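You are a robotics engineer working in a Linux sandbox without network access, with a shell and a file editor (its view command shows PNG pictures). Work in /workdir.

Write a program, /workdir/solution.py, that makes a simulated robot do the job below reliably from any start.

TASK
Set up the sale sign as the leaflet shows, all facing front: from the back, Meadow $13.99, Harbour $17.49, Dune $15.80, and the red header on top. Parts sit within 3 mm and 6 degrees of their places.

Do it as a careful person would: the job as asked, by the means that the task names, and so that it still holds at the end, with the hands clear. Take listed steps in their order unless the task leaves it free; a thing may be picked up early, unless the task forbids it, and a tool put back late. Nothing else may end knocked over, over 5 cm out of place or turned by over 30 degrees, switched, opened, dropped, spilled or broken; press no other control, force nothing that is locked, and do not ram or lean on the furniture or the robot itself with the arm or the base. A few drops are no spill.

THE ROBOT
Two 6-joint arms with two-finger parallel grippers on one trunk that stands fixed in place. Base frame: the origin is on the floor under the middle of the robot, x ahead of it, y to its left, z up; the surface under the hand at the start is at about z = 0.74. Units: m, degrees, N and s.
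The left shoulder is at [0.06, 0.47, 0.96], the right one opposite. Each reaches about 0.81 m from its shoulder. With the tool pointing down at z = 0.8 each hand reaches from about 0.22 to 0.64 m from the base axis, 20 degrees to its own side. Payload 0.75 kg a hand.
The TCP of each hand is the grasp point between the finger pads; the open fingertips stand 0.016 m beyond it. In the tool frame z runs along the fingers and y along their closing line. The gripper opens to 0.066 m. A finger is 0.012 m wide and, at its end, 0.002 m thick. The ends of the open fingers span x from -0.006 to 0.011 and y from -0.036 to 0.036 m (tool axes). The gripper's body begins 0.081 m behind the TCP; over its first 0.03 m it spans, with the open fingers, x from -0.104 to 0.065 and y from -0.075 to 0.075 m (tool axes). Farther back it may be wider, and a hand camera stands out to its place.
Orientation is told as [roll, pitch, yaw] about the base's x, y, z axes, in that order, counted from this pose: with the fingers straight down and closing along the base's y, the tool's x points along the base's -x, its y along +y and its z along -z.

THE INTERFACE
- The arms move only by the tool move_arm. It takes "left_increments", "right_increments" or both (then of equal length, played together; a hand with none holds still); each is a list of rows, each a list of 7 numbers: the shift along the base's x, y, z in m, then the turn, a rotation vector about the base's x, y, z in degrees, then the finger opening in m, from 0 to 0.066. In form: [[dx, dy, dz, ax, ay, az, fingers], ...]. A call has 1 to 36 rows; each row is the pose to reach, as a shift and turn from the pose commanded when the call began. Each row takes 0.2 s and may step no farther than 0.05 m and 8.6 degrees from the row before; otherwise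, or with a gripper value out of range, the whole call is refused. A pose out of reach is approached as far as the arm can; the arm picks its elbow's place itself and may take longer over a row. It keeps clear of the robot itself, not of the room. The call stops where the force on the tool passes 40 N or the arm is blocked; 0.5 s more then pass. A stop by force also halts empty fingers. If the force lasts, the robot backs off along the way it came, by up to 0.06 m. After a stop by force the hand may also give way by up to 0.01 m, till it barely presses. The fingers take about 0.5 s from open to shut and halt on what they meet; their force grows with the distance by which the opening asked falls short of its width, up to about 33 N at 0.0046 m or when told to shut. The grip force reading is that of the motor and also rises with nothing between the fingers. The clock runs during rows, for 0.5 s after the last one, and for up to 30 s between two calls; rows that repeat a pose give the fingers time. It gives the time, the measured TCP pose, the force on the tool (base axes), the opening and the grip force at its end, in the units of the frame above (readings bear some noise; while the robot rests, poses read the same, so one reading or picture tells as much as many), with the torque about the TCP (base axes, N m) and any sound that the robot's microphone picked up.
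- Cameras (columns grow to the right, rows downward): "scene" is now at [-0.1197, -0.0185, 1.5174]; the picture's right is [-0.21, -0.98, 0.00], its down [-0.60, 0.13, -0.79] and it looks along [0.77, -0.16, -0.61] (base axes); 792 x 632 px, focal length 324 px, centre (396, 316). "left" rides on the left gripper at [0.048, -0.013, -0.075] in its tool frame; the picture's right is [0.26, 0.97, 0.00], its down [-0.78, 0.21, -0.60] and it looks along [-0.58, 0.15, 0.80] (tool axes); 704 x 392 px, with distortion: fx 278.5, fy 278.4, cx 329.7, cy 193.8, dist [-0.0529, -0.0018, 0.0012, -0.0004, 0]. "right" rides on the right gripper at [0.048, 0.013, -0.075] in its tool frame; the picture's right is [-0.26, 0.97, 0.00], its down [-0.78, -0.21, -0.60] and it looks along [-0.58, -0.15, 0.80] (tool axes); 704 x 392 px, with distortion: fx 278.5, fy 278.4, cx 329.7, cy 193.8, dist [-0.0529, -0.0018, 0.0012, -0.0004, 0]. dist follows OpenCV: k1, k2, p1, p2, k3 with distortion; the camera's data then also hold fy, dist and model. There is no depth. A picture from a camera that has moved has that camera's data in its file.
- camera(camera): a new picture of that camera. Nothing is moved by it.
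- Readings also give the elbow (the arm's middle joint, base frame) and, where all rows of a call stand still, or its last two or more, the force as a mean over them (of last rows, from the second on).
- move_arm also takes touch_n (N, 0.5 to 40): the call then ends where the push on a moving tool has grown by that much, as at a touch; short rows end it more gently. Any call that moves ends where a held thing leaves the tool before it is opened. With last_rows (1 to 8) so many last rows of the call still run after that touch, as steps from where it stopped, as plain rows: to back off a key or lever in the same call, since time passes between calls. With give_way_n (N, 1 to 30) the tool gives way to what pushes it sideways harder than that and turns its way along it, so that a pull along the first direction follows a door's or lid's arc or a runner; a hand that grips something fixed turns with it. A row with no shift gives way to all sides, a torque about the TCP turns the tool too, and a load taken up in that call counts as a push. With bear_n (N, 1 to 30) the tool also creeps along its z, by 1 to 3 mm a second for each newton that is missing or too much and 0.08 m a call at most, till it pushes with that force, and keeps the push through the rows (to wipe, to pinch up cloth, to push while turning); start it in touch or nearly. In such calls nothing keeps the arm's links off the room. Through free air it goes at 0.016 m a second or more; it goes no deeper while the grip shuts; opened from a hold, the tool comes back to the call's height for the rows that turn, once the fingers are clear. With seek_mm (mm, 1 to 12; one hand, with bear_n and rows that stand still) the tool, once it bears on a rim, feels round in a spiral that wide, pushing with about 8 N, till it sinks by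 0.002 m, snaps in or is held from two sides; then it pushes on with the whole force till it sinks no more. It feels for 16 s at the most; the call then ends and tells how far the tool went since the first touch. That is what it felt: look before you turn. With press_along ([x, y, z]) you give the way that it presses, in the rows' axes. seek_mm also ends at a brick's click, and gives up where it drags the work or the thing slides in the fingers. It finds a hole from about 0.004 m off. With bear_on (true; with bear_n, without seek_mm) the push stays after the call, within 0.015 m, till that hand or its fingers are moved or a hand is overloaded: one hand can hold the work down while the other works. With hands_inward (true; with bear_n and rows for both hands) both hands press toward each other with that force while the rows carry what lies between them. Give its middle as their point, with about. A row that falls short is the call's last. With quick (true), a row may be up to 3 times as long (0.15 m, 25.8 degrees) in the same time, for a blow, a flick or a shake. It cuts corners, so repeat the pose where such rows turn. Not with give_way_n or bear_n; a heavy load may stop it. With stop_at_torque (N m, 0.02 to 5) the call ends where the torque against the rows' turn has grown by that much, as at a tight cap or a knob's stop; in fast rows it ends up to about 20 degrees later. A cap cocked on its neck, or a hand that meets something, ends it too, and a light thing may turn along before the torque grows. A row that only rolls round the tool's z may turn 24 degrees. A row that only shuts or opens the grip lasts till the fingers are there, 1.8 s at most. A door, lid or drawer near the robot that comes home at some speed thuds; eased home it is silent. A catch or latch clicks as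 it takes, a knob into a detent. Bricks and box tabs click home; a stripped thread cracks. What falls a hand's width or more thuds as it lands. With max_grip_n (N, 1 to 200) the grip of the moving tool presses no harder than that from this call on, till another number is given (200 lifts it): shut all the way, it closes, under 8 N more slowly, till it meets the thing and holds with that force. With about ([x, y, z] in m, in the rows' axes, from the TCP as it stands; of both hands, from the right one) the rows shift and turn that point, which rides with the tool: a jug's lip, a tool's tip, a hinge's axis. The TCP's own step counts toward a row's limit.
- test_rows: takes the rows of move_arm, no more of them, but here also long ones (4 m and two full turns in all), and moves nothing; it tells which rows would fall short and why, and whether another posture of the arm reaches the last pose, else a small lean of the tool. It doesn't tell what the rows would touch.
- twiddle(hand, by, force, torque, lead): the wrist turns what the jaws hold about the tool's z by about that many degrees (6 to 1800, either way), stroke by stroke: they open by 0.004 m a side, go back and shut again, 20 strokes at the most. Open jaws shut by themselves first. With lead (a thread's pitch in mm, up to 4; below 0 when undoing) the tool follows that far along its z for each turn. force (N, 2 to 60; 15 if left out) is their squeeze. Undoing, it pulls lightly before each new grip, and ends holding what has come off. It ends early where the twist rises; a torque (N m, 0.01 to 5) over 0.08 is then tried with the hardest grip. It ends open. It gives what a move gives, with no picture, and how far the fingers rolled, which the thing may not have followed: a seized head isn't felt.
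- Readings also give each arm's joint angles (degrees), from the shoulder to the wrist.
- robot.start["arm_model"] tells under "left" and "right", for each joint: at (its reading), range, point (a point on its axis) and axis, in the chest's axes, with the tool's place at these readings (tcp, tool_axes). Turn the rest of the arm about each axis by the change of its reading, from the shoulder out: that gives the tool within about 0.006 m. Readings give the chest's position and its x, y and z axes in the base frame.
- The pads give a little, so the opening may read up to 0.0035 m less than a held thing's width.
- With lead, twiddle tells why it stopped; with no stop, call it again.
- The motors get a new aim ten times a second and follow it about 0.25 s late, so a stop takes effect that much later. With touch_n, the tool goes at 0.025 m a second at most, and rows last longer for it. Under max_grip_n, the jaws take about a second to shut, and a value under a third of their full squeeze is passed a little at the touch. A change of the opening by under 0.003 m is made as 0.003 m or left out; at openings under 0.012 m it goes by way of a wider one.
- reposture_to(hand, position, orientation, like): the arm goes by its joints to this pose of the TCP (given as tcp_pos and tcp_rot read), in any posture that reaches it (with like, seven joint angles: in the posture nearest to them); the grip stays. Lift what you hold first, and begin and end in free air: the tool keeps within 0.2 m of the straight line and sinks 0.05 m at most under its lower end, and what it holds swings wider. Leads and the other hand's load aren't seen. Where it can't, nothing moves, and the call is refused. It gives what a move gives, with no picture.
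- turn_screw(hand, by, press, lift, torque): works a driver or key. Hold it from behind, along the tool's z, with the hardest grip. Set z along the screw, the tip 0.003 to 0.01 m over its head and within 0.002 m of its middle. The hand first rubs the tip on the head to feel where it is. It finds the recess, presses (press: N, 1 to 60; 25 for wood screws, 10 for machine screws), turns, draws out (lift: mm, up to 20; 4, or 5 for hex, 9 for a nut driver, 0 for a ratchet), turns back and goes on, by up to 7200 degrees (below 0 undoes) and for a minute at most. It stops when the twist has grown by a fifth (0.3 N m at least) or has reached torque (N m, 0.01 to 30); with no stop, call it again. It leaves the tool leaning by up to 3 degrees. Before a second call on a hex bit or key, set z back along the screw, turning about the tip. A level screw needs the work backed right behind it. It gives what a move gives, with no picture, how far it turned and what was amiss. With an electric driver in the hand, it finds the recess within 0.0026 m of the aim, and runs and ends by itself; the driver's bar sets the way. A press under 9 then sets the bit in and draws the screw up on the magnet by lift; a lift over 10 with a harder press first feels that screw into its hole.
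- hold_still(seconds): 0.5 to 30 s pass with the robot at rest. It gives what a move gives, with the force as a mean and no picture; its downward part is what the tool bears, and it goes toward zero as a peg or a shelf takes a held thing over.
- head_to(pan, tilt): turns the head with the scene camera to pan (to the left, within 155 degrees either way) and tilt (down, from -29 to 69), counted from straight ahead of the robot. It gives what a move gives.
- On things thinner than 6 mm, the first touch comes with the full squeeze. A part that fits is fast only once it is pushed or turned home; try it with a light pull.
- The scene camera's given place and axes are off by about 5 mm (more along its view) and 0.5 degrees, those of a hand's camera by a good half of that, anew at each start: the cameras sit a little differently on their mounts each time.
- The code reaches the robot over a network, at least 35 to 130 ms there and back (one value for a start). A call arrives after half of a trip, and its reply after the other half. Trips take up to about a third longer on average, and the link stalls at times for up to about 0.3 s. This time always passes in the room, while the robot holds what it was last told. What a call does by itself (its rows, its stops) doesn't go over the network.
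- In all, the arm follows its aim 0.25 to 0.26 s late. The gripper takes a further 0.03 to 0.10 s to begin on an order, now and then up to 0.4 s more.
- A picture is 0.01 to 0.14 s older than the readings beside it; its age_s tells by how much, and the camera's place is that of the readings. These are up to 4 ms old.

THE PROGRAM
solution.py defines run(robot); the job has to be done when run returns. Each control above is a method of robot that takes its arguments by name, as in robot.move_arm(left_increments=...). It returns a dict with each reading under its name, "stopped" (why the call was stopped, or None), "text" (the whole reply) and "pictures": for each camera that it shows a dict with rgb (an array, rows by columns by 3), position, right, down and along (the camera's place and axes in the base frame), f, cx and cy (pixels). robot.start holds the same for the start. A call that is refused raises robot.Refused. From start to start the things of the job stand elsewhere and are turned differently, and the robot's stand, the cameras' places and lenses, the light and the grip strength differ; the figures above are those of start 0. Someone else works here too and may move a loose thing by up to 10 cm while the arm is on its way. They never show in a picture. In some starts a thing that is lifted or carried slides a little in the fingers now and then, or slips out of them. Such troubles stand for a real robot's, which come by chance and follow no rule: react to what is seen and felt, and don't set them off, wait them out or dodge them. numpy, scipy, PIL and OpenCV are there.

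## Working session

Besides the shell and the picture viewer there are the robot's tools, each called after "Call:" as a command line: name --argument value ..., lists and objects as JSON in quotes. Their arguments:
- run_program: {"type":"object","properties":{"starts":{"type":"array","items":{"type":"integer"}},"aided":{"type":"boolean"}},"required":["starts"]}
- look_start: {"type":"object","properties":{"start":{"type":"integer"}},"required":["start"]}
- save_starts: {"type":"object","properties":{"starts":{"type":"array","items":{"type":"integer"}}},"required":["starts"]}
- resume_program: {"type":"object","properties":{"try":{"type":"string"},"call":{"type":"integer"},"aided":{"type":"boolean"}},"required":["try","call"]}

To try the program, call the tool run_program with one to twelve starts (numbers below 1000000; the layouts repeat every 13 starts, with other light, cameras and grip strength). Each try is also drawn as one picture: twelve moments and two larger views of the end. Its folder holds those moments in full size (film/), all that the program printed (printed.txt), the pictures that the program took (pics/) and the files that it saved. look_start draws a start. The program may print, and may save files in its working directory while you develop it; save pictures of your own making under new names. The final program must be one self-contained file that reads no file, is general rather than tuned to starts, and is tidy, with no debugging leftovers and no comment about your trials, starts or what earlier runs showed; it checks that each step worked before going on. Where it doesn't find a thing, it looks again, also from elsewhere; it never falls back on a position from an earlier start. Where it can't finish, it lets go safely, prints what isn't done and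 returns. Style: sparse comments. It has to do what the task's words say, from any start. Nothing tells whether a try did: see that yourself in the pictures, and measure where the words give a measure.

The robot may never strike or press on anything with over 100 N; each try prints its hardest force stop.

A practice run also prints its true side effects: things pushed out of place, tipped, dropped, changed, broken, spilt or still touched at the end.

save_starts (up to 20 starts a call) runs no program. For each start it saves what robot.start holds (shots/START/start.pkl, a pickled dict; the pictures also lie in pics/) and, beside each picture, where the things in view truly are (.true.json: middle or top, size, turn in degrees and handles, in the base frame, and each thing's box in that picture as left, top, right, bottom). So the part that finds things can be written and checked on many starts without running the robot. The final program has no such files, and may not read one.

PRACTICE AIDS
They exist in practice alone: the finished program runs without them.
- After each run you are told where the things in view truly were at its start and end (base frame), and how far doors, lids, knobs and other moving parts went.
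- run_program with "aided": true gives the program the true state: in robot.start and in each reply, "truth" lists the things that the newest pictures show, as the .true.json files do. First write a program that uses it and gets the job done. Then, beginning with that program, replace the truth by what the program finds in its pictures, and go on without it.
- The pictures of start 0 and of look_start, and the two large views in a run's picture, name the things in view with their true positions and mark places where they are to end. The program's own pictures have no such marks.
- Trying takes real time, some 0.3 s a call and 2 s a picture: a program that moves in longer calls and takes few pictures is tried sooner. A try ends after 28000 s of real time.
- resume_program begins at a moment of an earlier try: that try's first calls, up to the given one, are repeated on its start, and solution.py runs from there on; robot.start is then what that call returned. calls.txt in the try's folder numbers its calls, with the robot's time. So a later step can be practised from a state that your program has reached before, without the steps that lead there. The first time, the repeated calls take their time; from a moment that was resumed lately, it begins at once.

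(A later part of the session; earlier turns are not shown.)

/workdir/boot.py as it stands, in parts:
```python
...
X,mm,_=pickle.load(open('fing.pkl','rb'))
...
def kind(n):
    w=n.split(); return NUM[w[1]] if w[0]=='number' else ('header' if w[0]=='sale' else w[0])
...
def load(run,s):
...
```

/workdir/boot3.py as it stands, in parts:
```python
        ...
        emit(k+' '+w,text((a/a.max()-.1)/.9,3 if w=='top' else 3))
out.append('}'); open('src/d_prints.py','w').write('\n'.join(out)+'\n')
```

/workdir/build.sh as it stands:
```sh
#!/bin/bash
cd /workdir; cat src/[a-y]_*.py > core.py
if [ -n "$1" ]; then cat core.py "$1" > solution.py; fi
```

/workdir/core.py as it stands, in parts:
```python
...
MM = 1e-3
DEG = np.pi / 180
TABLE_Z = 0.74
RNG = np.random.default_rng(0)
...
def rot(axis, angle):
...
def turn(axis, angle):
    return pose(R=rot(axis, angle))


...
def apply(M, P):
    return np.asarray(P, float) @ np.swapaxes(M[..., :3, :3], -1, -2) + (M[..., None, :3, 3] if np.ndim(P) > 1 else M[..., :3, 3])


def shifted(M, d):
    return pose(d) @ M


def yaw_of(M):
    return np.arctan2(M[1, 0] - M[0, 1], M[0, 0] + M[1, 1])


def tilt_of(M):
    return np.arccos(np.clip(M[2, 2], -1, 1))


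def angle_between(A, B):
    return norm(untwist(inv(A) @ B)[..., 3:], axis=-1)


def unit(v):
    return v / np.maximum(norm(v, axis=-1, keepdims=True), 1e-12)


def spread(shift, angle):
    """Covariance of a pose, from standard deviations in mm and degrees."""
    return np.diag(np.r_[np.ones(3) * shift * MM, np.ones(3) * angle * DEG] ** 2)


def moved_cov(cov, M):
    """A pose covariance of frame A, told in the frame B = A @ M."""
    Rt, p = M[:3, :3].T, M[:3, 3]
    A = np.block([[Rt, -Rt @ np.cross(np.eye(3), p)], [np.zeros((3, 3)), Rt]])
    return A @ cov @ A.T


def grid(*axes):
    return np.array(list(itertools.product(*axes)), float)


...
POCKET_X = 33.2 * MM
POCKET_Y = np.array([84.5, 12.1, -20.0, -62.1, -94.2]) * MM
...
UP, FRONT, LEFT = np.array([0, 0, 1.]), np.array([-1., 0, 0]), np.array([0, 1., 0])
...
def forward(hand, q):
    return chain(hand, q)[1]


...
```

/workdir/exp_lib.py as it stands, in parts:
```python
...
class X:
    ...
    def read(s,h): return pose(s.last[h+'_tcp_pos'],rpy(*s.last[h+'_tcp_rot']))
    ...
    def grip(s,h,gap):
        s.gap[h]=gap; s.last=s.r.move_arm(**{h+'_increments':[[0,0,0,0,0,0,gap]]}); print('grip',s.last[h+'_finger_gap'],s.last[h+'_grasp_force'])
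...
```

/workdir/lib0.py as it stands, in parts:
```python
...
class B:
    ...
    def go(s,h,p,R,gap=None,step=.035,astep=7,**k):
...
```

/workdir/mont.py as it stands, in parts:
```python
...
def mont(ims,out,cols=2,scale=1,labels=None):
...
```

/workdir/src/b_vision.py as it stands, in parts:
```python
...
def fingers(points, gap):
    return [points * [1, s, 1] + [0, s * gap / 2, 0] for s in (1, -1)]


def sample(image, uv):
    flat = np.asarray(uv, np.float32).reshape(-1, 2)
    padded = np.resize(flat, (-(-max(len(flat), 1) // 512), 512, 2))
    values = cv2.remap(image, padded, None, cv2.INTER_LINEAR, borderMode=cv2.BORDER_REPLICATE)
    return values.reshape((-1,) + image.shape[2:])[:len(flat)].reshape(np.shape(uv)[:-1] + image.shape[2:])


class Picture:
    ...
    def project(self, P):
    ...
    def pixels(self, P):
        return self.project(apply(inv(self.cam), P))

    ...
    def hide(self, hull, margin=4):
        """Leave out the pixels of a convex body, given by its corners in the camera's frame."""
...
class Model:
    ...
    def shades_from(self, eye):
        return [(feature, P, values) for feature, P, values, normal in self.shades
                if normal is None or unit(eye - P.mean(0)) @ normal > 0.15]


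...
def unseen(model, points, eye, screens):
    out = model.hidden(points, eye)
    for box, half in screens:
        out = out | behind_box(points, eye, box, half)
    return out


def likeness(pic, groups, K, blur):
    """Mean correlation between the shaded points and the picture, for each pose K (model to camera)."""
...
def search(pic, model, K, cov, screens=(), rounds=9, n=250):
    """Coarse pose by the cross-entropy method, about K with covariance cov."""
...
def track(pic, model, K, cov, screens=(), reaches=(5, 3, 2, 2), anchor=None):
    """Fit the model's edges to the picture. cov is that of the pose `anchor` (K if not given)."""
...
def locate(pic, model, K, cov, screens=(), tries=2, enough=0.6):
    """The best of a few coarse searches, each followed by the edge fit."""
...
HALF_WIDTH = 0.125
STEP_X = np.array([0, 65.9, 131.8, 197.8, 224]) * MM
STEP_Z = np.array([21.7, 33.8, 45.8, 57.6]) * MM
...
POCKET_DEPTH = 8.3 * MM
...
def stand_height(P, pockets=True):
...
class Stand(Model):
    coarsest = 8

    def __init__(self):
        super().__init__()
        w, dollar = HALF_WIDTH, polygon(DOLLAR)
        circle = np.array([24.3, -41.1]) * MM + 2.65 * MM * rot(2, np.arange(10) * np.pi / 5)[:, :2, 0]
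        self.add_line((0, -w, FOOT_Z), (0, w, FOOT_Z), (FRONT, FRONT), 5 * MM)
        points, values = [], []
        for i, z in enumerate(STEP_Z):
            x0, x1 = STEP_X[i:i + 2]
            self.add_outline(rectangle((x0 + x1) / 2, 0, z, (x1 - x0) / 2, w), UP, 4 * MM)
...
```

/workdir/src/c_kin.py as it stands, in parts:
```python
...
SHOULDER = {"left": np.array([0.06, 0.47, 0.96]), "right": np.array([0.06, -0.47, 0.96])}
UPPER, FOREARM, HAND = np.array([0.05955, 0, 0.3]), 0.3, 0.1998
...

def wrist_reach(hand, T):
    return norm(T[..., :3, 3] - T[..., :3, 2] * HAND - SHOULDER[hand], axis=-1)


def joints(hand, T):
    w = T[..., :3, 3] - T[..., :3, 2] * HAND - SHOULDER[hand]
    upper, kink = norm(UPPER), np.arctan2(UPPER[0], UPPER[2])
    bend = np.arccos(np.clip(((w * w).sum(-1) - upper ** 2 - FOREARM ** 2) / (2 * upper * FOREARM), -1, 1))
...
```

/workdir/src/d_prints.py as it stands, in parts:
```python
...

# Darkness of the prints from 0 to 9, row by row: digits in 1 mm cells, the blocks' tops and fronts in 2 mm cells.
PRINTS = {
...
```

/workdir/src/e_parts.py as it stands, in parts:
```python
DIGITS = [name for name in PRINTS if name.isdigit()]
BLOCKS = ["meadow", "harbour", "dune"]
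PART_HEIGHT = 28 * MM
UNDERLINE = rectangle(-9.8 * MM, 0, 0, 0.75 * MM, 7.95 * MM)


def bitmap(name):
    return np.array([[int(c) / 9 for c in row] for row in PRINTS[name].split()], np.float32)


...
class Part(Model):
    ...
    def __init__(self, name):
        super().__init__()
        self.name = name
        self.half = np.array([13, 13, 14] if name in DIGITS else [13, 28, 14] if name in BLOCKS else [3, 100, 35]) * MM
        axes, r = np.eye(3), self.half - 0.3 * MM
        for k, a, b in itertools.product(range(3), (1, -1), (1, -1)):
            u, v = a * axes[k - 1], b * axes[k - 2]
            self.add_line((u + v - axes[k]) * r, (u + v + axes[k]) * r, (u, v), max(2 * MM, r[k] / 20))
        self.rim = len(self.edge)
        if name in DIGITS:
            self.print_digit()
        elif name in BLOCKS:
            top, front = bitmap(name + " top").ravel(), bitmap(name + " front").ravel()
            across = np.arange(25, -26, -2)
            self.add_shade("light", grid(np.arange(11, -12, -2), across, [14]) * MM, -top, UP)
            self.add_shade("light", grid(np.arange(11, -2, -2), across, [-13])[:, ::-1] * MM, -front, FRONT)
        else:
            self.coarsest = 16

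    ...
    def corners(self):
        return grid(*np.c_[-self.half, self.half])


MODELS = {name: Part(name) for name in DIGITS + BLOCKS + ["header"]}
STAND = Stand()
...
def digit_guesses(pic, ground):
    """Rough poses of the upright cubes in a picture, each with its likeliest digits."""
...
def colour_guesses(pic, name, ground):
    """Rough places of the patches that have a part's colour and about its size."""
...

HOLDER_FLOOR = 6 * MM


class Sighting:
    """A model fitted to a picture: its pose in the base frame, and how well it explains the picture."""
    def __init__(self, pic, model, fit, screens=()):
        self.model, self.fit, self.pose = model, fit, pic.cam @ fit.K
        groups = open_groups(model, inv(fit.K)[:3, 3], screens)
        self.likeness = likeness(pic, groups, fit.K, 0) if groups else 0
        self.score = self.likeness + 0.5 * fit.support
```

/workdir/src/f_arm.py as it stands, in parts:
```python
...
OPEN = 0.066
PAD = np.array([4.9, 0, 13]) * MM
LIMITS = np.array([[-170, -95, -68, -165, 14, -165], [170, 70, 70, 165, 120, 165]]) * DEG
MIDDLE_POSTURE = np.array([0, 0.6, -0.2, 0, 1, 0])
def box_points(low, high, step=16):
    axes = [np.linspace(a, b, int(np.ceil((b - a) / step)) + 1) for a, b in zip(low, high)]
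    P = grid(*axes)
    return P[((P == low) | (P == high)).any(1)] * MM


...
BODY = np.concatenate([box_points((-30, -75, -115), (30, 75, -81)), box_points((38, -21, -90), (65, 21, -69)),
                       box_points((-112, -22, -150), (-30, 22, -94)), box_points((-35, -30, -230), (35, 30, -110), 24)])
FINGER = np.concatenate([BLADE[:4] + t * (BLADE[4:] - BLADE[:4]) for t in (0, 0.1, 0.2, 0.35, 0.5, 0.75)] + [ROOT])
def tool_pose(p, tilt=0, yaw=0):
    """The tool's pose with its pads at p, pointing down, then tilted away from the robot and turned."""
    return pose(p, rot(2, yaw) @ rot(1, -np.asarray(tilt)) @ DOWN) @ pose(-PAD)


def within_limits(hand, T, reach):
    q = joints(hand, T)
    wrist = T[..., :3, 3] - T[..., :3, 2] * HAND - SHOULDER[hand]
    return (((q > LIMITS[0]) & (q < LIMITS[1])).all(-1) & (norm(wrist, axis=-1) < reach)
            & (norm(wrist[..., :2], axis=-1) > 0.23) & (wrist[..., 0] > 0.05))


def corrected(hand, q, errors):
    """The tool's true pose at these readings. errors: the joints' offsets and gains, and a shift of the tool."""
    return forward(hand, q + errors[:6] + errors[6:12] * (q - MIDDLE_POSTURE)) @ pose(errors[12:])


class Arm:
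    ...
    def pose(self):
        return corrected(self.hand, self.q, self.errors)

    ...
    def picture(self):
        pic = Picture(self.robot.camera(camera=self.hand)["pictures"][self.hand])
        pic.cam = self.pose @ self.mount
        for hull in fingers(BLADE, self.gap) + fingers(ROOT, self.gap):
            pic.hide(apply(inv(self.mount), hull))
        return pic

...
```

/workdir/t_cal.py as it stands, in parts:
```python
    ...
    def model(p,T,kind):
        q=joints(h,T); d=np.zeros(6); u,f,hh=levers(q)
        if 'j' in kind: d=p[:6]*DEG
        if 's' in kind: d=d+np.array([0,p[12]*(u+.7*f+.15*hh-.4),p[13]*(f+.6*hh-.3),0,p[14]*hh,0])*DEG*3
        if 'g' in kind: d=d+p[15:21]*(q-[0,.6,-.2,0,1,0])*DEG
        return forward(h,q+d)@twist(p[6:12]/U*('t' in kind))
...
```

```bash
cd /workdir && python3 - <<'EOF'
import re
p='src/f_arm.py'; s=open(p).read()
s=s.replace("return forward(hand, q + errors[:6] + errors[6:12] * (q - MIDDLE_POSTURE)) @ pose(errors[12:])",
"return forward(hand, q + errors[..., :6] + errors[..., 6:12] * (q - MIDDLE_POSTURE)) @ pose(errors[..., 12:])")
open(p,'w').write(s)
p='src/d_prints.py'; s=open(p).read()
rows="133313320000000000000 100033000331322300032 028630033101543004552 159940067633664006763 168821166633562016663 222223111332222311122 112111033421421104410 125541055632554105530 156631166643553015520 112311123432232111211 100167610011126664000 100188741110128885001 111288821111129885001 111256721121127775111".split()
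txt='    "leaflet": '+'\n               '.join('"'+' '.join(rows[i:i+4])+(' "' if i+4<len(rows) else '"') for i in range(0,len(rows),4))+',\n'
i=s.rindex('}'); s=s[:i]+txt+s[i:]
s=s.replace("digits in 1 mm cells, the blocks' tops and fronts in 2 mm cells.","digits in 1 mm cells, blocks in 2 mm, the leaflet in 20 mm.")
open(p,'w').write(s)
EOF
tail -12 src/d_prints.py | cut -c1-140
cat > src/g_world.py <<'EOF'


# ---------------------------------------------------------------- what is where

STEP_BOXES = [(pose(((x0 + x1) / 2, 0, z / 2)), np.array([(x1 - x0) / 2, HALF_WIDTH, z / 2]))
              for x0, x1, z in zip(STEP_X, STEP_X[1:], STEP_Z)]
LEAFLET_LEAN = turn(1, 29 * DEG)
LEAFLET_BOX = pose((0.003, 0, 0.15)), np.array([0.005, 0.218, 0.155])
HOLDER_BOX = pose((0, 0, -0.031)), np.array([0.022, 0.058, 0.01])
CELLS = grid(np.arange(0.25, 0.85, 0.02), np.arange(-0.75, 0.76, 0.02), [TABLE_Z + PART_HEIGHT])
ERROR_SPREAD = np.r_[np.full(6, 3 * DEG), np.full(6, 0.4 * DEG), np.full(3, 3 * MM)]


def best_pose(pic, groups, poses, blur):
    scores = np.concatenate([likeness(pic, groups, inv(pic.cam) @ part, blur) for part in np.array_split(poses, 20)])
    return poses[scores.argmax()], scores.max()


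def whitener(cov):
    return np.linalg.cholesky(inv(cov)).T


class Thing:
    """A part or the stand, placed by where it was in a hand's frame at certain joint readings."""

    def __init__(self, model, arm, in_tool):
        self.model, self.name = model, getattr(model, "name", "stand")
        self.seat = None
        self.place(arm, in_tool)

    def place(self, arm, in_tool):
        self.arm, self.q, self.in_tool = arm, arm.q, in_tool
        self.refresh()

    def refresh(self):
        self.pose = corrected(self.arm.hand, self.q, self.arm.errors) @ self.in_tool


class Calibration:
    """The errors of both arms' readings, from views of the stand and of parts that stand on the table."""

    def __init__(self, arms, stand):
        self.arms = arms
        self.marks = [[] for _ in arms]
        self.guess = np.r_[np.zeros(30), stand[:2, 3], yaw_of(stand)]
        self.spread = np.r_[ERROR_SPREAD, ERROR_SPREAD, 15 * MM, 15 * MM, 3 * DEG]
        self.x = self.guess.copy()

    def add(self, arm, fit, height=None):
        in_tool = arm.mount @ fit.K
        cov = inv(fit.info + np.eye(6)) + moved_cov(spread(1, 0.3), in_tool) + spread(0.3, 0.1 if height is None else 0.5)
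        weight = np.zeros((6, 6))
        told = slice(0, 6) if height is None else slice(2, 5)
        weight[told, told] = whitener(cov[told, told])
        self.marks[self.arms.index(arm)].append((arm.q, in_tool, weight, height or 0))

    def residuals(self, x):
        stand = pose(np.c_[x[:, 30:32], np.full(len(x), TABLE_Z)], rot(2, x[:, 32]))[:, None]
        out = []
        for i, (arm, marks) in enumerate(zip(self.arms, self.marks)):
            if marks:
                q, in_tool, weight, height = map(np.array, zip(*marks))
                M = corrected(arm.hand, q, x[:, None, 15 * i:15 * i + 15]) @ in_tool
                D = inv(stand) @ M
                r = np.stack([D[..., 0, 3], D[..., 1, 3], D[..., 2, 3] - height, D[..., 2, 1], -D[..., 2, 0], D[..., 1, 0]], -1)
                out.append(np.einsum("nij,mnj->mni", weight, r))
        return np.concatenate(out, 1)

    def solve(self):
        for scale in (30, 3, 3) if sum(map(len, self.marks)) < 40 else (3,):
            r = self.residuals(np.r_[[self.x], self.x + 1e-6 * np.eye(33)])
            w = np.repeat(1 / (1 + (norm(r[0], axis=1) / scale) ** 2), 6)
            J, r = (r[1:] - r[0]).reshape(33, -1) / 1e-6, r[0].ravel()
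            self.x -= np.linalg.solve((J * w) @ J.T + np.diag(self.spread ** -2), J @ (w * r) + (self.x - self.guess) / self.spread ** 2)
        for i, arm in enumerate(self.arms):
            arm.errors = self.x[15 * i:15 * i + 15]


class World:
    def __init__(self, arms):
        self.arms = arms
        self.things = []
        self.fixtures = []
        self.stand = self.stand_view = self.holder = self.calibration = None
        self.seen = np.zeros(len(CELLS), bool)

    def find_stand(self, pic):
        """The stand and the leaflet, roughly, in a picture of the head's camera."""
        groups = [(feature, P[::3], values[::3]) for feature, P, values in STAND.shades_from(None)]
        places = grid(np.arange(0.25, 0.72, 0.012), np.arange(-0.45, 0.45, 0.012), [TABLE_Z])
        rough, _ = best_pose(pic, groups, np.concatenate([pose(places, rot(2, a * DEG)) for a in range(-24, 25, 12)]), 2)
        fit = locate(pic, STAND, inv(pic.cam) @ rough, spread(np.array([8, 8, 1]), np.array([0.2, 0.2, 4])))
        if Sighting(pic, STAND, fit).likeness < 0.5:
            return False
        found = pic.cam @ fit.K
        self.stand = pose((*found[:2, 3], TABLE_Z), rot(2, yaw_of(found)))
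        self.calibration = Calibration(self.arms, self.stand)
        printed = [("light", grid(np.arange(0.28, 0.01, -0.02), np.arange(0.2, -0.21, -0.02), [0])[:, ::-1], -bitmap("leaflet").ravel())]
        places = grid(np.arange(0.23, 0.36, 0.006), np.arange(-0.25, 0.25, 0.006), [0])
        poses = np.concatenate([self.stand @ pose(places, rot(2, a * DEG)) @ LEAFLET_LEAN for a in range(-12, 13, 4)])
        leaflet, score = best_pose(pic, printed, poses, 1)
        if score < 0.4:
            leaflet = self.stand @ pose((0.27, 0, 0)) @ LEAFLET_LEAN
        self.fixtures = [(inv(self.stand) @ leaflet @ LEAFLET_BOX[0], LEAFLET_BOX[1])] + STEP_BOXES
        return True

    def boxes(self, without=None, fixtures=True):
        boxes = [(thing.pose, thing.model.half) for thing in self.things if thing is not without]
        if self.holder is not None and not (without and without.name == "header"):
            boxes.append((self.holder.pose @ HOLDER_BOX[0], HOLDER_BOX[1]))
        return boxes + [(self.stand @ M, half) for M, half in self.fixtures if fixtures]

    def screens(self, pic, M, size, without=None, fixtures=True):
        """The boxes that may hide something of that size at M, in its frame."""
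        eye, near = pic.cam[:3, 3], []
        for box, half in self.boxes(without, fixtures):
            t = np.clip((box[:3, 3] - eye) @ (M[:3, 3] - eye) / norm(M[:3, 3] - eye) ** 2, 0, 1)
            if norm(eye + t * (M[:3, 3] - eye) - box[:3, 3]) < size + norm(half) and not (
                    fixtures and norm(box[:3, 3] - M[:3, 3]) < 18 * MM and half.max() < 0.03):
                near.append((inv(M) @ box, half))
        return near

    def ground(self, P):
        local = apply(inv(self.stand), P)
        step = stand_height(local, False)
        return TABLE_Z + np.where(step > 0, step - POCKET_DEPTH / 2, 0)

    def sight(self, pic, model, M, cov, without=None, coarse=False):
        screens = self.screens(pic, M, norm(model.half), without)
        K = inv(pic.cam) @ M
        fit = locate(pic, model, K, cov, screens, 1) if coarse else track(pic, model, K, cov, screens, (3, 2, 2, 2))
        return Sighting(pic, model, fit, screens)

    def resight(self, pic, thing, M, cov):
        """A known part where it is expected: first by its edges alone, then by a wider search."""
        best = self.sight(pic, thing.model, M, cov, thing)
        for _ in range(2):
            if not best.clear:
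                best = max(best, self.sight(pic, thing.model, M, cov, thing, True), key=lambda s: s.score)
        return best

    def see_stand(self, arm, pic):
        K = inv(pic.cam) @ self.stand
        points = apply(K, STAND.edge)
        if ((sample(pic.free, pic.project(points)) > 0.9) & (norm(points, axis=1) < 0.3) & (points[:, 2] > 0.02)).sum() < 250:
            return None
        screens = self.screens(pic, self.stand, 0.3, fixtures=False)
        lever = inv(arm.pose) @ self.stand
        known = bool(self.calibration.marks[self.arms.index(arm)])
        fit = track(pic, STAND, K, moved_cov(spread(3, 1), lever), screens, (6, 4, 3, 2, 2))
        for shift, angle in ((4, 1.5), (4, 1.5), (10, 3)) if known else ((10, 3),) * 5:
            if fit.support < 0.8:
                fit = max(fit, locate(pic, STAND, K, moved_cov(spread(shift, angle), lever), screens, 1), key=lambda f: f.support)
        return fit if fit.support > 0.66 and fit.count > 150 else None

    def see_held(self, arm, pic):
        """Measure how the held part sits in the fingers."""
        thing = arm.held
        sighting = self.resight(pic, thing, arm.pose @ thing.in_tool, spread(3, 4))
        if sighting.good:
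            thing.place(arm, arm.mount @ sighting.fit.K)
        pic.hide(apply(inv(arm.mount) @ thing.in_tool, thing.model.corners()), 3)
        return sighting

    def discover(self, pic):
        found = []
        for guess in digit_guesses(pic, self.ground):
            found.append(max((self.sight(pic, MODELS[name], M, spread(5, 3)) for name, M in guess), key=lambda s: s.score))
        for name in BLOCKS + ["header"]:
            cov = spread(np.array([8, 8, 3]) * (2.5 if name == "header" else 1), np.array([2, 2, 18]))
            known = [thing for thing in self.things if thing.name == name]
            for p in colour_guesses(pic, name, self.ground):
                if norm(p - pic.cam[:3, 3]) > 0.4 or any(norm(thing.pose[:3, 3] - p) < thing.model.half[1] for thing in known):
                    continue
                best = None
                for yaw in (-25, 25, 0, -65, 65, 180, 130, -130):
                    sighting = self.sight(pic, MODELS[name], pose(p, rot(2, yaw * DEG)), cov, coarse=True)
                    best = sighting if best is None or sighting.score > best.score else best
                    if best.clear:
                        break
                found.append(best)
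        return [sighting for sighting in found if sighting.good]

    def share_in_view(self, pic, thing):
        points = apply(inv(pic.cam) @ thing.pose, thing.model.edge[:thing.model.rim])
        top = thing.model.edge[:thing.model.rim]
        hidden = unseen(thing.model, top, apply(inv(thing.pose), pic.cam[:3, 3]), self.screens(pic, thing.pose, norm(thing.model.half), thing))
        return np.mean((sample(pic.free, pic.project(points)) > 0.9) & (points[:, 2] > 0.02) & ~hidden)

    def look(self, arm, around=True):
        """Take a picture with the hand's camera and learn what it shows."""
        pic = arm.picture()
        pic.held = self.see_held(arm, pic) if arm.held else None
        pic.stand = self.see_stand(arm, pic)
        if pic.stand:
            self.calibration.add(arm, pic.stand)
            self.stand_view = Thing(STAND, arm, arm.mount @ pic.stand.K)
            self.recalibrate(arm, pic)
        pic.things = self.see_things(arm, pic) if around else []
        return pic

    def see_things(self, arm, pic):
        sightings, confirmed = self.discover(pic), []
        for thing in list(self.things):
            distance = norm(thing.pose[:3, 3] - pic.cam[:3, 3])
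            here = [s for s in sightings if norm(s.pose[:3, 3] - thing.pose[:3, 3]) < 18 * MM]
            sightings = [s for s in sightings if s not in here]
            share = self.share_in_view(pic, thing) if distance < (0.4 if thing.name == "header" else 0.26) else 0
            if share > 0.4 and not any(s.clear for s in here):
                here.append(self.resight(pic, thing, thing.pose, spread(4, 3)))
            best = max(here, key=lambda s: s.score, default=None)
            if best and best.good and (best.model is thing.model or best.clear):
                confirmed.append((thing, best))
            elif share > 0.85 and not thing.seat and best.score < 0.7:
                self.things.remove(thing)
        for sighting in sorted(sightings, key=lambda s: -s.score):
            if all(norm(sighting.pose[:3, 3] - s.pose[:3, 3]) > 18 * MM for _, s in confirmed):
                name = sighting.model.name
                self.things = [thing for thing in self.things if name in DIGITS or thing.name != name]
                self.things.append(Thing(sighting.model, arm, np.eye(4)))
                confirmed.append((self.things[-1], sighting))
        for thing, sighting in confirmed:
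            thing.model, thing.name = sighting.model, sighting.model.name
            thing.place(arm, arm.mount @ sighting.fit.K)
            on_table = self.ground(thing.pose[:3, 3]) == TABLE_Z and tilt_of(thing.pose) < 6 * DEG
            if on_table and thing.name == "header" and not arm.held:
                self.holder = Thing(thing.model, arm, thing.in_tool)
            elif on_table and sighting.clear and norm(sighting.fit.K[:3, 3]) < 0.26:
                self.calibration.add(arm, sighting.fit, PART_HEIGHT / 2)
        self.recalibrate(arm, pic)
        self.seen |= in_view(pic, pic.cam, CELLS)
        return [thing for thing, _ in confirmed]

    def recalibrate(self, arm, pic):
        if any(self.calibration.marks):
            self.calibration.solve()
        pic.cam = arm.pose @ arm.mount
        for thing in filter(None, self.things + [self.stand_view, self.holder]):
            thing.refresh()
        if self.stand_view:
            self.stand = self.stand_view.pose
        for thing in self.things:
            if thing.seat and not (pic.stand and thing.arm is arm and thing.q is arm.q):
                thing.pose = self.stand @ thing.seat.pose


def in_view(pic, cams, points):
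    """Whether a cube's top at these points would be seen whole and sharp from these camera poses."""
    if "inner" not in pic.maps:
        pic.maps["inner"] = cv2.erode(pic.free, np.ones((41, 41)), borderValue=0)
    local = apply(inv(cams), points)
    distance = norm(local, axis=-1)
    return ((sample(pic.maps["inner"], pic.project(local)) > 0.9) & (distance < 0.29) & (local[..., 2] > 0.55 * distance)
            & (cams[..., 2, 3, None] - points[:, 2] > 0.5 * distance))
EOF
python3 - <<'EOF'
p='/workdir/src/e_parts.py'; s=open(p).read()
s=s.replace("""        self.score = self.likeness + 0.5 * fit.support
""","""        self.score = self.likeness + 0.5 * fit.support
        margin = min(self.likeness - model.least_likeness, fit.support - model.least_support)
        self.good, self.clear = margin > 0, margin > 0.1
""")
s=s.replace("""        axes, r = np.eye(3), self.half - 0.3 * MM
""","""        self.least_likeness, self.least_support = (0.6, 0.66) if name in DIGITS else (0.5, 0.66) if name in BLOCKS else (0.7, 0.5)
        axes, r = np.eye(3), self.half - 0.3 * MM
""")
s=s.replace('''

HOLDER_FLOOR = 6 * MM
''','')
s=s.replace("PART_HEIGHT = 28 * MM\n","PART_HEIGHT = 28 * MM\nHOLDER_FLOOR = 6 * MM\n")
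open(p,'w').write(s)
p='/workdir/src/b_vision.py'; s=open(p).read()
s=s.replace("    coarsest = 8\n","    coarsest = 8\n    least_likeness, least_support = 0.5, 0.66\n")
open(p,'w').write(s)
EOF
./build.sh; python3 - <<'EOF'
from boot import *
ims=[]
for s in range(13):
    pic=Picture(pickle.load(open(f'shots/{s}/start.pkl','rb'))['pictures']['scene']); w=World([None,None]); t=time.time(); ok=w.find_stand(pic)
    if not ok: print(s,'no'); continue
    L,h=w.fixtures[0]; print(s,'%.1f'%(time.time()-t),w.stand[:2,3]*1e3,(L@inv(LEAFLET_BOX[0]))[:2,3]*1e3,round(np.arctan2(-L[0,1],L[1,1])/DEG))
    im=pic.rgb[...,::-1].astype('u1').copy(); cv2.polylines(im,[pic.pixels(apply(w.stand@L,np.array([[0,1,1],[0,-1,1],[0,-1,-1],[0,1,-1]])*h)).round().astype('i4')],True,(0,0,255))
    u=pic.pixels(apply(w.stand,[.2,0,.06])).astype(int); ims.append(im[max(0,u[1]-130):u[1]+40,max(0,u[0]-130):u[0]+130])
mont(ims,'v/a.png',5)
EOF
```

```text
    "dune top": "00000022242000000000000000 00000131035000000000000000 00000045345000000000000000 "
                "00000035016100000000000000 00000136215200000000000000 00000566555300000000000000 "
                "00000597555410000000000000 00000038865553111100000000 00000000267553111132000000 "
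                "00000000004755323454000000 00000000000057644555400000 00000000000000356666400000",
    "dune front": "00000000000000000000000000 00077761000000000000000000 00083058030040334400441000 "
                  "00082009282082673935638000 00082008282092650747858100 00082047183292650736512000 "
                  "00077762058582650632765000",
    "leaflet": "133313320000000000000 100033000331322300032 028630033101543004552 159940067633664006763 "
               "168821166633562016663 222223111332222311122 112111033421421104410 125541055632554105530 "
               "156631166643553015520 112311123432232111211 100167610011126664000 100188741110128885001 "
               "111288821111129885001 111256721121127775111",
}
0 0.6 [ 474.96 -103.13] [266.  14.] 0
1 0.6 [ 476.81 -111.03] [278.  56.] 0
2 0.5 [468.93  91.33] [270.   0.] 0
3 0.5 [ 477.97 -111.2 ] [266.  38.] -4
4 0.7 [ 476.75 -109.18] [270.  -0.] 0
5 0.5 [ 469.46 -107.09] [290.   8.] 12
6 0.4 [ 481.83 -107.3 ] [270.   0.] 0
7 0.5 [ 471.44 -111.72] [254.  38.] -4
8 0.5 [ 474.75 -105.39] [272. -70.] 0
9 0.4 [ 474.51 -108.52] [272. -16.] 8
10 0.5 [ 482.81 -106.86] [272.  86.] -4
11 0.4 [ 474.4  -116.14] [272.  98.] -8
12 0.4 [ 469.18 -116.16] [270.  -0.] 0
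```

View /workdir/v/a.png

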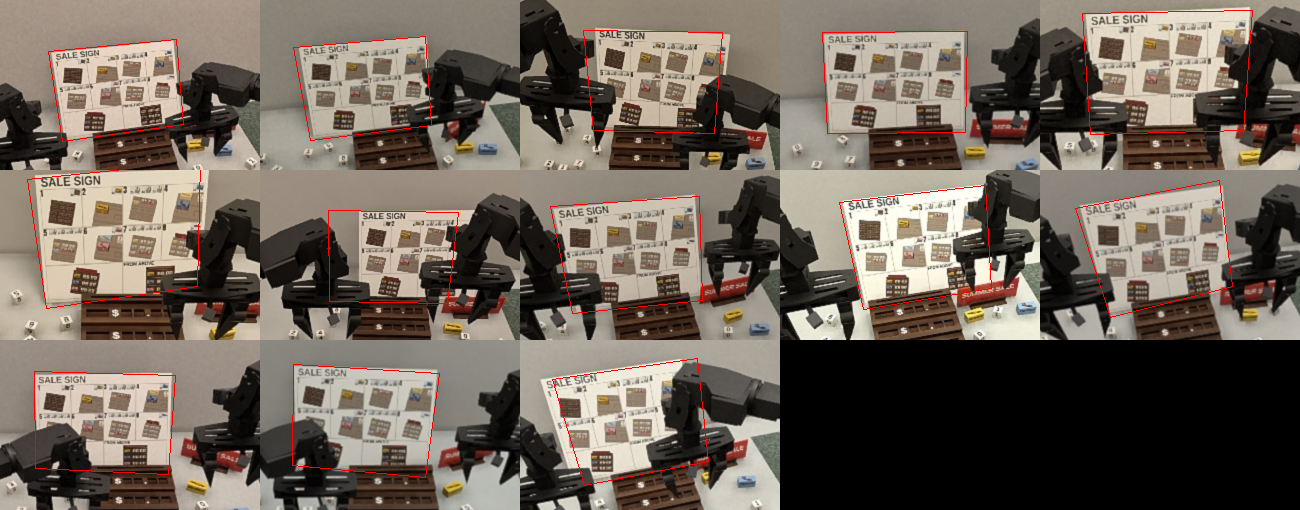

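```bash
cd /workdir && sed -i 's/@ LEAFLET_LEAN for a in range(-12, 13, 4)/@ LEAFLET_LEAN for a in (-4, 0, 4)/' src/g_world.py && cat > src/h_plan.py <<'EOF'


# ---------------------------------------------------------------- planning

ROWS = [(2, "meadow", "1399"), (1, "harbour", "1749"), (0, "dune", "1580")]
REACH = 0.599
RELAY_COST = 1.2
FACES = Rotation.create_group("O").as_matrix()
SPOTS = grid(np.arange(0.27, 0.56, 0.035), np.arange(-0.42, 0.5, 0.035), [TABLE_Z])


class Seat:
    def __init__(self, name, row, column):
        self.name, self.label = name, f"{name} in the {('front', 'middle', 'back')[row]} row"
        self.half = MODELS[name].half
        self.pose = pose((STEP_X[row] + POCKET_X, POCKET_Y[column], STEP_Z[row] - POCKET_DEPTH + self.half[2]))
        self.lean = np.array([10 if name in DIGITS else 5, -10, 0]) * DEG

    def entry(self, side, lean, back, across, height):
        """The part leaning towards its front corner on the arm's side, with that corner so far from its place."""
        corner = self.half * [-1, side, -1]
        R = Rotation.from_rotvec(lean * self.lean * [-side, 1, 1]).as_matrix()
        return self.pose @ pose(corner + [back, -side * across, height], R) @ pose(-corner)


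def room(points, boxes):
    """The least distance of each set of points from the table and the boxes, at most 3 cm."""
    sets = points.reshape(-1, *points.shape[-2:])
    least = np.minimum(sets[..., 2].min(1) - TABLE_Z, 0.03)
    index = np.repeat(np.arange(len(sets)), sets.shape[1])
    P = sets.reshape(-1, 3)
    low = P[:, 2] < TABLE_Z + 0.14
    groups = (P, index), (P[low], index[low])
    for M, half in boxes:
        extent = np.abs(M[:3, :3]) @ half + 0.03
        Q, which = groups[int(M[2, 3] + extent[2] < TABLE_Z + 0.14)]
        near = (np.abs(Q[:, 0] - M[0, 3]) < extent[0]) & (np.abs(Q[:, 1] - M[1, 3]) < extent[1])
        np.minimum.at(least, which[near], (np.abs((Q[near] - M[:3, 3]) @ M[:3, :3]) - half).max(1))
    return least.reshape(points.shape[:-2])


def strain(arm, T, reach=REACH):
    """How ill a tool pose suits an arm; infinite where it can't take it."""
    q = joints(arm.hand, T)
    cost = (0.4 * (np.maximum(wrist_reach(arm.hand, T) - 0.55, 0) / 0.05) ** 2 + 0.06 * (q[..., 3] ** 2 + q[..., 5] ** 2)
            + 2 * np.maximum(30 * DEG - q[..., 4], 0))
    return np.where(within_limits(arm.hand, T, reach) & (arm.side * T[..., 1, 3] > -0.24), cost, np.inf)


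def crowding(T, opening, boxes, finger_room=1.5 * MM):
    """A cost for how near the hand comes to other things at the poses T[..., k]; infinite where it would touch."""
    tips = room(apply(T, np.concatenate(fingers(FINGER, opening))), boxes).min(-1) - finger_room
    body = room(apply(T, BODY), boxes).min(-1) - 5 * MM
    cost = np.maximum(1 - tips / (4 * MM), 0) ** 2 + np.maximum(1 - body / (14 * MM), 0) ** 2
    return np.where((tips > 0) & (body > 0), cost, np.inf)


def resting(M):
    """The turn from a part's frame to the one of its 24 frames that is most nearly upright."""
    return pose(R=FACES[np.argmax((M[:3, :3] @ FACES)[:, 2, 2] + 1e-6 * np.trace(FACES, axis1=1, axis2=2))])


def levelled(M):
    """A measured pose without its tilt, if that is small enough to be noise."""
    face = resting(M)
    return pose(M[:3, 3], rot(2, yaw_of(M @ face))) @ inv(face) if tilt_of(M @ face) < 3.5 * DEG else M


def hovering(T, share=1.0):
    return shifted(T @ pose((0, 0, -0.045 * share)), 0.02 * share * UP)


def opening_for(width):
    return np.minimum(width + 14 * MM, OPEN)


class Grips:
    """Ways to hold a part that lies on a given face: the tool's pose in its frame, the width, a cost."""

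    def __init__(self, half, face=np.eye(4), skews=(0,)):
        poses, widths, costs = [], [], []
        for quarter in range(4):
            frame = face @ turn(2, quarter * np.pi / 2)
            hx, hy, hz = np.abs(frame[:3, :3].T @ half)
            tilt, depth, along, skew = grid(np.arange(-60, 61, 6) * DEG, np.array([7, 10, 13]) * MM,
                                            [0] if hx < 0.02 else [0, -0.016, 0.016], np.array(skews) * DEG).T
            pads = np.c_[along - 3 * MM * np.sin(tilt), 0 * along, hz - depth]
            poses.append(frame @ tool_pose(pads, tilt, skew))
            widths.append(2 * hy * np.cos(skew) + 10 * MM * np.abs(np.sin(skew)))
            costs.append(0.6 * tilt ** 2 + 0.3 * np.maximum(-tilt, 0) + 40 * (13 * MM - depth) + 15 * np.abs(along) + 5 * np.abs(skew))
        self.poses, self.widths, self.costs = map(np.concatenate, (poses, widths, costs))


def stage_costs(arm, T, openings, boxes, alive, finger_room=1.5 * MM, reach=REACH):
    """Strain and crowding for each grip's poses T[grip, k]."""
    costs = np.where(alive, strain(arm, T, reach).max(1), np.inf)
    for opening in np.unique(openings):
        chosen = np.isfinite(costs) & (openings == opening)
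        if chosen.any():
            costs[chosen] += crowding(T[chosen], opening, boxes, finger_room)
    return costs


class Planner:
    def __init__(self, world):
        self.world = world

    def table_costs(self, arm, thing, M, grips, alive=True):
        """The cost of taking the part, or leaving it, at the pose M with each grip."""
        T = M @ grips.poses
        stages = np.stack([T, hovering(T, 0.3), hovering(T, 0.6), hovering(T), shifted(T, 0.04 * UP)], 1)
        return stage_costs(arm, stages, opening_for(grips.widths), self.world.boxes(thing), alive)

    def seat_costs(self, arm, thing, seat, poses, widths, reach=REACH):
        """The cost of seating the part with each grip, and the lean with which it is then let go."""
        leans, costs = np.array([0, 0.4, 0.75]), []
        for lean in leans:
            stages = self.world.stand @ np.array([seat.entry(arm.side, 1, 3 * MM, 3 * MM, 0.03), seat.entry(arm.side, 1, 0, 0, 4 * MM),
                                                  seat.entry(arm.side, lean, 0, 0, 0)])
            costs.append(lean + stage_costs(arm, stages @ poses[:, None], widths + 2 * MM, self.world.boxes(thing), True, -3 * MM, reach))
        return np.min(costs, 0), leans[np.argmin(costs, 0)]

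    def places(self, thing, seat):
        """Free poses on the table for the part, each with the cost of getting it from there to its seat."""
        half, boxes = thing.model.half, self.world.boxes(thing)
        ring = grid([-1, 0, 1], [-1, 0, 1], [0]) * (half[1] + 15 * MM) + 0.01 * UP
        spots = SPOTS[room(SPOTS[:, None] + ring, boxes) > 9.9 * MM]
        poses = np.concatenate([pose(spots + half[2] * UP, rot(2, yaw * DEG)) for yaw in range(-180, 180, 20)])
        grips, onward = Grips(half), np.full(len(poses), np.inf)
        for arm in self.world.arms:
            costs = self.seat_costs(arm, thing, seat, grips.poses, grips.widths)[0] + 2 * grips.costs
            for i in np.argsort(costs)[:8]:
                if np.isfinite(costs[i]):
                    T = poses @ grips.poses[i]
                    total = costs[i] + strain(arm, np.stack([T, hovering(T)], 1)).max(1)
                    better = total < np.minimum(onward, total.min() + 0.8)
                    if better.any():
                        total[better] += crowding(T[better, None], opening_for(grips.widths[i]), boxes)
                        onward = np.where(better, np.minimum(onward, total), onward)
        return poses[np.isfinite(onward)], onward[np.isfinite(onward)]

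    def best_place(self, arm, thing, grip, width, places):
        poses, onward = places
        T = poses @ grip
        costs = onward + strain(arm, np.stack([T, hovering(T)], 1)).max(1) + 0.3 * norm(poses[:, :3, 3] - thing.pose[:3, 3], axis=1)
        order = np.argsort(costs)[:25]
        order = order[np.isfinite(costs[order])]
        if not len(order):
            return np.inf, None
        costs = costs[order] + crowding(np.stack([T[order], hovering(T[order], 0.4)], 1), opening_for(width), self.world.boxes(thing))
        return costs.min(), poses[order[costs.argmin()]]

    def choose(self, thing, seat, places):
        """The best way to take a part: its cost, the arm, the grip, its width, and whether it goes straight to the seat."""
        M, plans = levelled(thing.pose), [(np.inf, None, None, None, False)]
        for skews in ((0,), (-20, -10, 10, 20)):
            grips = Grips(thing.model.half, resting(M), skews)
            for arm in self.world.arms:
                taking = grips.costs + self.table_costs(arm, thing, M, grips)
                able = np.flatnonzero(np.isfinite(taking))
                if len(able) and not skews[0]:
                    costs = (taking + grips.costs)[able] + self.seat_costs(arm, thing, seat, grips.poses[able], grips.widths[able])[0]
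                    i = able[costs.argmin()]
                    plans.append((costs.min(), arm, grips.poses[i], grips.widths[i], True))
                for i in able[np.argsort(taking[able])[:10]]:
                    cost = taking[i] + RELAY_COST + self.best_place(arm, thing, grips.poses[i], grips.widths[i], places)[0]
                    plans.append((cost, arm, grips.poses[i], grips.widths[i], False))
            best = min(plans, key=lambda plan: plan[0])
            if best[0] < 5:
                break
        return best

    def route(self, arm, goal):
        """Tool poses from where the arm is to the goal, by way of points high enough to clear everything."""
        points = np.concatenate([BODY, *fingers(FINGER, max(arm.gap, arm.opening))])
        if arm.held:
            half = arm.held.model.half / MM
            points = np.r_[points, apply(arm.held.in_tool, box_points(-half, half, 13))]
        boxes, ends = self.world.boxes(arm.held), np.array([arm.pose, goal])
        inwards = unit((SHOULDER[arm.hand] - ends[:, :3, 3]) * [1, 1, 0])
        at_ends = np.minimum(room(apply(ends, points), boxes) - 2 * MM, 18 * MM)
        best, least = None, np.inf
        for floor, back in grid((0, 0.1, 0.125, 0.155, 0.19, 0.24), (0, 0.04, 0.1)):
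            vias = shifted(ends, back * inwards + np.maximum(TABLE_Z + floor - ends[:, 2, 3], 0)[:, None] * UP)
            vias = shifted(vias, inwards * np.maximum(wrist_reach(arm.hand, vias) - REACH - 3 * MM, 0)[:, None])
            vias = shifted(vias, -inwards * np.maximum(0.235 - wrist_radius(arm.hand, vias), 0)[:, None])
            path = joint_path(arm.hand, np.array([ends[0], *vias, ends[1]]))
            away = norm(path[:, None, :3, 3] - ends[:, :3, 3], axis=2)
            wanted = np.minimum((at_ends + 0.3 * away).min(1), 18 * MM)
            cost = 100 * np.maximum(wanted - room(apply(path, points), boxes), 0).max() + 0.1 * (floor + back)
            if cost < least:
                best, least = path, cost
            if cost <= 0.1 * (floor + back):
                break
        return best

    def next_view(self, pics, interest):
        """The arm and the tool pose from which most of the cells of interest can be seen."""
        best = (0, None, None)
        for arm in self.world.arms:
            pads = grid(np.arange(0.28, 0.68, 0.055), np.arange(-0.62, 0.65, 0.06), [TABLE_Z + RNG.uniform(0.12, 0.15)])
            azimuth = np.arctan2(pads[:, 1] - SHOULDER[arm.hand][1], pads[:, 0] - SHOULDER[arm.hand][0])
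            T = np.concatenate([tool_pose(pads, tilt * DEG, azimuth * share) for tilt in (0, 18) for share in (0.2, 0.8)])
            T = T[np.isfinite(strain(arm, T, 0.59))]
            gains = in_view(pics[arm], T @ arm.mount, CELLS) @ interest / (1 + norm(T[:, :3, 3] - arm.pose[:3, 3], axis=1))
            for i in np.argsort(-gains)[:40]:
                if gains[i] > best[0] and crowding(T[i, None], OPEN, self.world.boxes(), 0.02) < 0.01:
                    best = (gains[i], arm, T[i])
        return best[1:]


def joint_path(hand, poses):
    """Tool poses along straight lines in joint space, slow at the ends of each."""
    path, q = [], joints(hand, poses)
    for a, b in zip(q, q[1:]):
        probe = forward(hand, np.linspace(a, b, 9))
        steps = max(norm(np.diff(probe[:, :3, 3], axis=0), axis=1).max() / 0.04, angle_between(probe[:-1], probe[1:]).max() / (7 * DEG))
        if steps > 0.005:
            t = np.linspace(0, 1, int(np.ceil(8 * steps * 1.25)) + 2)[1:, None]
            path.append(forward(hand, a + (b - a) * (t - 0.04 * np.sin(2 * np.pi * t))))
    return np.concatenate(path + [poses[-1:]])
EOF
python3 - <<'EOF'
p='/workdir/src/f_arm.py'; s=open(p).read()
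s=s.replace('''    q = joints(hand, T)
    wrist = T[..., :3, 3] - T[..., :3, 2] * HAND - SHOULDER[hand]
    return (((q > LIMITS[0]) & (q < LIMITS[1])).all(-1) & (norm(wrist, axis=-1) < reach)
            & (norm(wrist[..., :2], axis=-1) > 0.23) & (wrist[..., 0] > 0.05))
''','''    q = joints(hand, T)
    return ((q > LIMITS[0]) & (q < LIMITS[1])).all(-1) & (wrist_reach(hand, T) < reach) & (wrist_radius(hand, T) > 0.23)
''')
s=s.replace("LIMITS = np.array([[-170, -95, -68, -165, 14, -165], [170, 70, 70, 165, 120, 165]]) * DEG","LIMITS = np.array([[-80, -95, -75, -165, 14, -165], [80, 66, 70, 165, 120, 165]]) * DEG")
open(p,'w').write(s)
p='/workdir/src/c_kin.py'; s=open(p).read()
s=s.replace('''def wrist_reach(hand, T):
    return norm(T[..., :3, 3] - T[..., :3, 2] * HAND - SHOULDER[hand], axis=-1)


def joints(hand, T):
    w = T[..., :3, 3] - T[..., :3, 2] * HAND - SHOULDER[hand]
''','''def wrist(hand, T):
    return T[..., :3, 3] - T[..., :3, 2] * HAND - SHOULDER[hand]


def wrist_reach(hand, T):
    return norm(wrist(hand, T), axis=-1)


def wrist_radius(hand, T):
    return norm(wrist(hand, T)[..., :2], axis=-1)


def joints(hand, T):
    w = wrist(hand, T)
''')
open(p,'w').write(s)
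EOF
python3 - <<'EOF'
import pickle
d=pickle.load(open('/workdir/shots/0/start.pkl','rb'))
for h in('left','right'): print(h,[(j['at'],j['range']) for j in d['arm_model'][h]['joints']] if 'joints' in d['arm_model'][h] else d['arm_model'][h].keys())
EOF
cat > t_plan.py <<'EOF'
from boot import *
import json,glob,sys,types
def layout(s):
    seen={}
    for f in glob.glob(f'shots/{s}/pics/*true.json'):
        for t in json.load(open(f))['things']: seen[tuple(t['centre'])]=t
    return [(kind(t['name']),pose(t['centre'],rot(2,(t['yaw']+90)*DEG))) for t in seen.values()]
def world(s):
    st=pickle.load(open(f'shots/{s}/start.pkl','rb')); r=types.SimpleNamespace(start=st); arms=[Arm(r,h) for h in('left','right')]; w=World(arms)
    w.find_stand(Picture(st['pictures']['scene'])); w.stand=pose((.471,-.11+.2*(s==2),.74))
    for k,M in layout(s):
        t=Thing(MODELS[k],arms[0],np.eye(4)); t.pose=M; w.things.append(t)
        if k=='header': w.holder=types.SimpleNamespace(pose=M)
    return w,arms
def desc(G):
    T=G@pose(PAD); y=T[:3,1]; a=np.arctan2(-y[0],y[1]); R=rot(2,-a)@T[:3,:3]
    return 'y%d t%d d%d'%(round(a/DEG),round(np.arctan2(R[0,2],-R[2,2])/DEG),round(14-T[2,3]*1e3))
if __name__=='__main__':
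  for s in map(int,sys.argv[1:]):
    w,arms=world(s); P=Planner(w); t0=time.time(); out=[]
    for row,block,digits in ROWS:
        for col,name in [(0,block)]+[(i+1,d) for i,d in enumerate(digits)][::-1 if s==2 else 1]:
            seat=Seat(name,row,col); txt=name[:3]+':'
            for leg in range(3):
                c=[]
                for th in w.things:
                    if th.name==name and not th.seat: pl=P.places(th,seat); c.append((P.choose(th,seat,pl),th,pl))
                (cost,arm,G,wd,direct),th,pl=min(c,key=lambda c:c[0][0])
                if arm is None: txt+=' NONE'; th.seat=seat; th.pose=w.stand@seat.pose; break
                txt+=' %s %s c%.1f'%(arm.hand[0],desc(G),cost)
                if direct: txt+=' l%.1f'%P.seat_costs(arm,th,seat,G[None],np.array([wd]))[1][0]; th.seat=seat; th.pose=w.stand@seat.pose; break
                th.pose=P.best_place(arm,th,G,wd,pl)[1]; txt+=' >(%d,%d,%d)'%(*(th.pose[:2,3]*1e3),yaw_of(th.pose)/DEG)
            out.append(txt)
    print(s,'%.0fs'%(time.time()-t0)); print('\n'.join(out))
EOF
./build.sh; python3 t_plan.py 0 2
```

```text
left dict_keys(['at', 'range', 'point', 'axis', 'slides', 'tcp', 'tool_axes'])
right dict_keys(['at', 'range', 'point', 'axis', 'slides', 'tcp', 'tool_axes'])
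0 7s
mea: NONE
1: r y0 t18 d13 c1.5 l0.8
3: l y-90 t12 d13 c2.3 >(340,104,59) r y0 t30 d13 c0.7 l0.0
9: r y90 t18 d13 c1.2 l0.8
9: r y90 t36 d13 c1.2 l0.4
har: r y90 t36 d13 c1.5 l0.4
1: l y-90 t0 d13 c1.6 >(375,69,59) r y0 t24 d13 c0.3 l0.0
7: l y0 t24 d13 c1.9 >(410,0,-40) r y90 t18 d13 c0.4 l0.0
4: l y0 t30 d13 c1.7 >(410,-70,-59) r y90 t12 d13 c0.2 l0.0
9: l y0 t6 d13 c1.5 >(375,0,-40) r y90 t6 d13 c0.1 l0.0
dun: r y90 t18 d13 c0.7 l0.0
1: l y0 t12 d13 c1.4 >(375,0,-40) r y90 t6 d13 c0.1 l0.0
5: l y-70 t48 d10 c4.2 >(375,-140,-20) r y90 t0 d13 c0.1 l0.0
8: l y0 t36 d10 c1.9 >(410,-105,-40) r y90 t0 d13 c0.1 l0.0
0: r y90 t0 d13 c0.2 l0.0
2 6s
mea: r y0 t30 d13 c2.1 >(410,69,40) l y0 t24 d13 c0.6 l0.0
9: NONE
9: l y0 t0 d13 c4.1 >(550,454,-59) l y0 t48 d7 c2.8 l0.8
3: l y0 t30 d13 c1.3 l0.8
1: l y0 t36 d13 c1.0 l0.0
har: r y0 t6 d13 c1.5 >(305,-70,40) l y-90 t12 d13 c0.2 l0.0
9: l y-90 t36 d10 c2.2 l0.8
4: l y0 t30 d13 c1.0 l0.4
7: l y0 t12 d10 c1.1 l0.4
1: l y0 t12 d13 c0.7 l0.4
dun: l y-90 t6 d13 c0.2 l0.0
0: r y0 t24 d13 c0.5 l0.0
8: l y-90 t18 d13 c0.5 l0.0
5: l y0 t12 d13 c0.2 l0.0
1: l y-90 t6 d13 c0.3 l0.0
```

```bash
cd /workdir && cat > t_reach.py <<'EOF'
from t_plan import *
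for s,name,col,ai in((0,'meadow',0,1),(2,'9',4,0),(2,'9',4,1),(2,'9',3,0)):
    w,arms=world(s); arm=arms[ai]; seat=Seat(name,2,col); print(s,name,arm.hand)
    for t in (42,48,54,60,66):
        G=tool_pose((-3*MM*np.sin(t*DEG),0,7*MM),t*DEG); txt=''
        for a in ((1,3*MM,3*MM,.03),(1,0,0,4*MM),(.75,0,0,0),(.4,0,0,0),(0,0,0,0)):
            T=w.stand@seat.entry(arm.side,*a)@G; txt+=' | %.0f %.0f'%(wrist_reach(arm.hand,T)*1e3,room(apply(T,BODY),w.boxes())*1e3)
        print(t,txt,joints(arm.hand,T)/DEG)
import pickle
d=pickle.load(open('shots/0/start.pkl','rb'))['arm_model']['right']; print(d['range'])
EOF
python3 t_reach.py
```

```text
0 meadow right
42  | 595 30 | 591 30 | 598 30 | 609 30 | 622 30 [ 45.6   78.78 -78.77 -32.76  62.08  53.96]
48  | 587 30 | 584 23 | 590 23 | 599 29 | 611 30 [ 46.7   80.22 -78.77 -39.5   58.23  58.84]
54  | 581 30 | 579 13 | 584 13 | 592 18 | 602 24 [ 47.71  75.25 -65.41 -50.92  50.45  70.97]
60  | 578 28 | 576 5 | 581 5 | 587 8 | 595 14 [ 48.62  72.7  -56.6  -63.67  46.48  83.88]
66  | 577 18 | 576 2 | 579 2 | 584 3 | 590 3 [ 49.41  72.45 -52.14 -75.83  45.68  95.53]
2 9 left
42  | 606 30 | 602 30 | 612 30 | 626 30 | 644 30 [-47.45  78.78 -78.77  33.56  63.09 -55.71]
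48  | 599 30 | 596 21 | 605 22 | 617 28 | 633 30 [-48.54  80.17 -78.77  40.29  59.46 -60.45]
54  | 595 30 | 593 11 | 600 11 | 610 17 | 624 24 [-49.55  81.75 -78.77  47.73  56.31 -65.97]
60  | 593 26 | 592 5 | 597 5 | 606 7 | 617 14 [-50.45  83.5  -78.77  55.86  53.79 -72.26]
66  | 593 16 | 593 1 | 597 2 | 604 3 | 612 3 [-51.23  85.38 -78.77  64.6   52.04 -79.19]
2 9 right
42  | 600 30 | 596 30 | 606 30 | 620 30 | 637 30 [ 46.94  78.78 -78.77 -33.34  62.81  55.23]
48  | 593 30 | 590 21 | 598 22 | 611 28 | 627 30 [ 48.03  80.19 -78.77 -40.08  59.12  60.01]
54  | 588 30 | 586 11 | 593 11 | 604 17 | 618 24 [ 49.04  81.78 -78.77 -47.54  55.91  65.59]
60  | 586 26 | 585 5 | 591 5 | 599 7 | 611 14 [ 49.95  83.55 -78.77 -55.72  53.35  71.96]
66  | 587 16 | 586 1 | 591 2 | 597 3 | 606 3 [ 50.73  84.64 -77.13 -65.14  51.21  79.96]
2 9 left
42  | 583 30 | 579 30 | 588 30 | 603 30 | 620 30 [-45.45  78.78 -78.77  32.69  62.   -53.81]
48  | 575 30 | 572 21 | 581 22 | 594 28 | 609 30 [-46.54  80.23 -78.77  39.43  58.13 -58.7 ]
54  | 571 30 | 569 11 | 576 11 | 586 17 | 600 24 [-47.56  73.96 -62.78  51.74  49.5  -72.2 ]
60  | 568 26 | 567 5 | 573 5 | 582 7 | 593 14 [-48.47  71.88 -54.9   64.4   45.96 -84.87]
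66  | 569 16 | 569 1 | 573 2 | 579 3 | 588 3 [-49.26  71.76 -50.7   76.57  45.37 -96.5 ]
[[-175.0, 175.0], [-104.0, 70.0], [0.0, 0.0], [2.0, 178.0], [-175.0, 175.0], [-105.0, 126.0], [-175.0, 175.0]]
```

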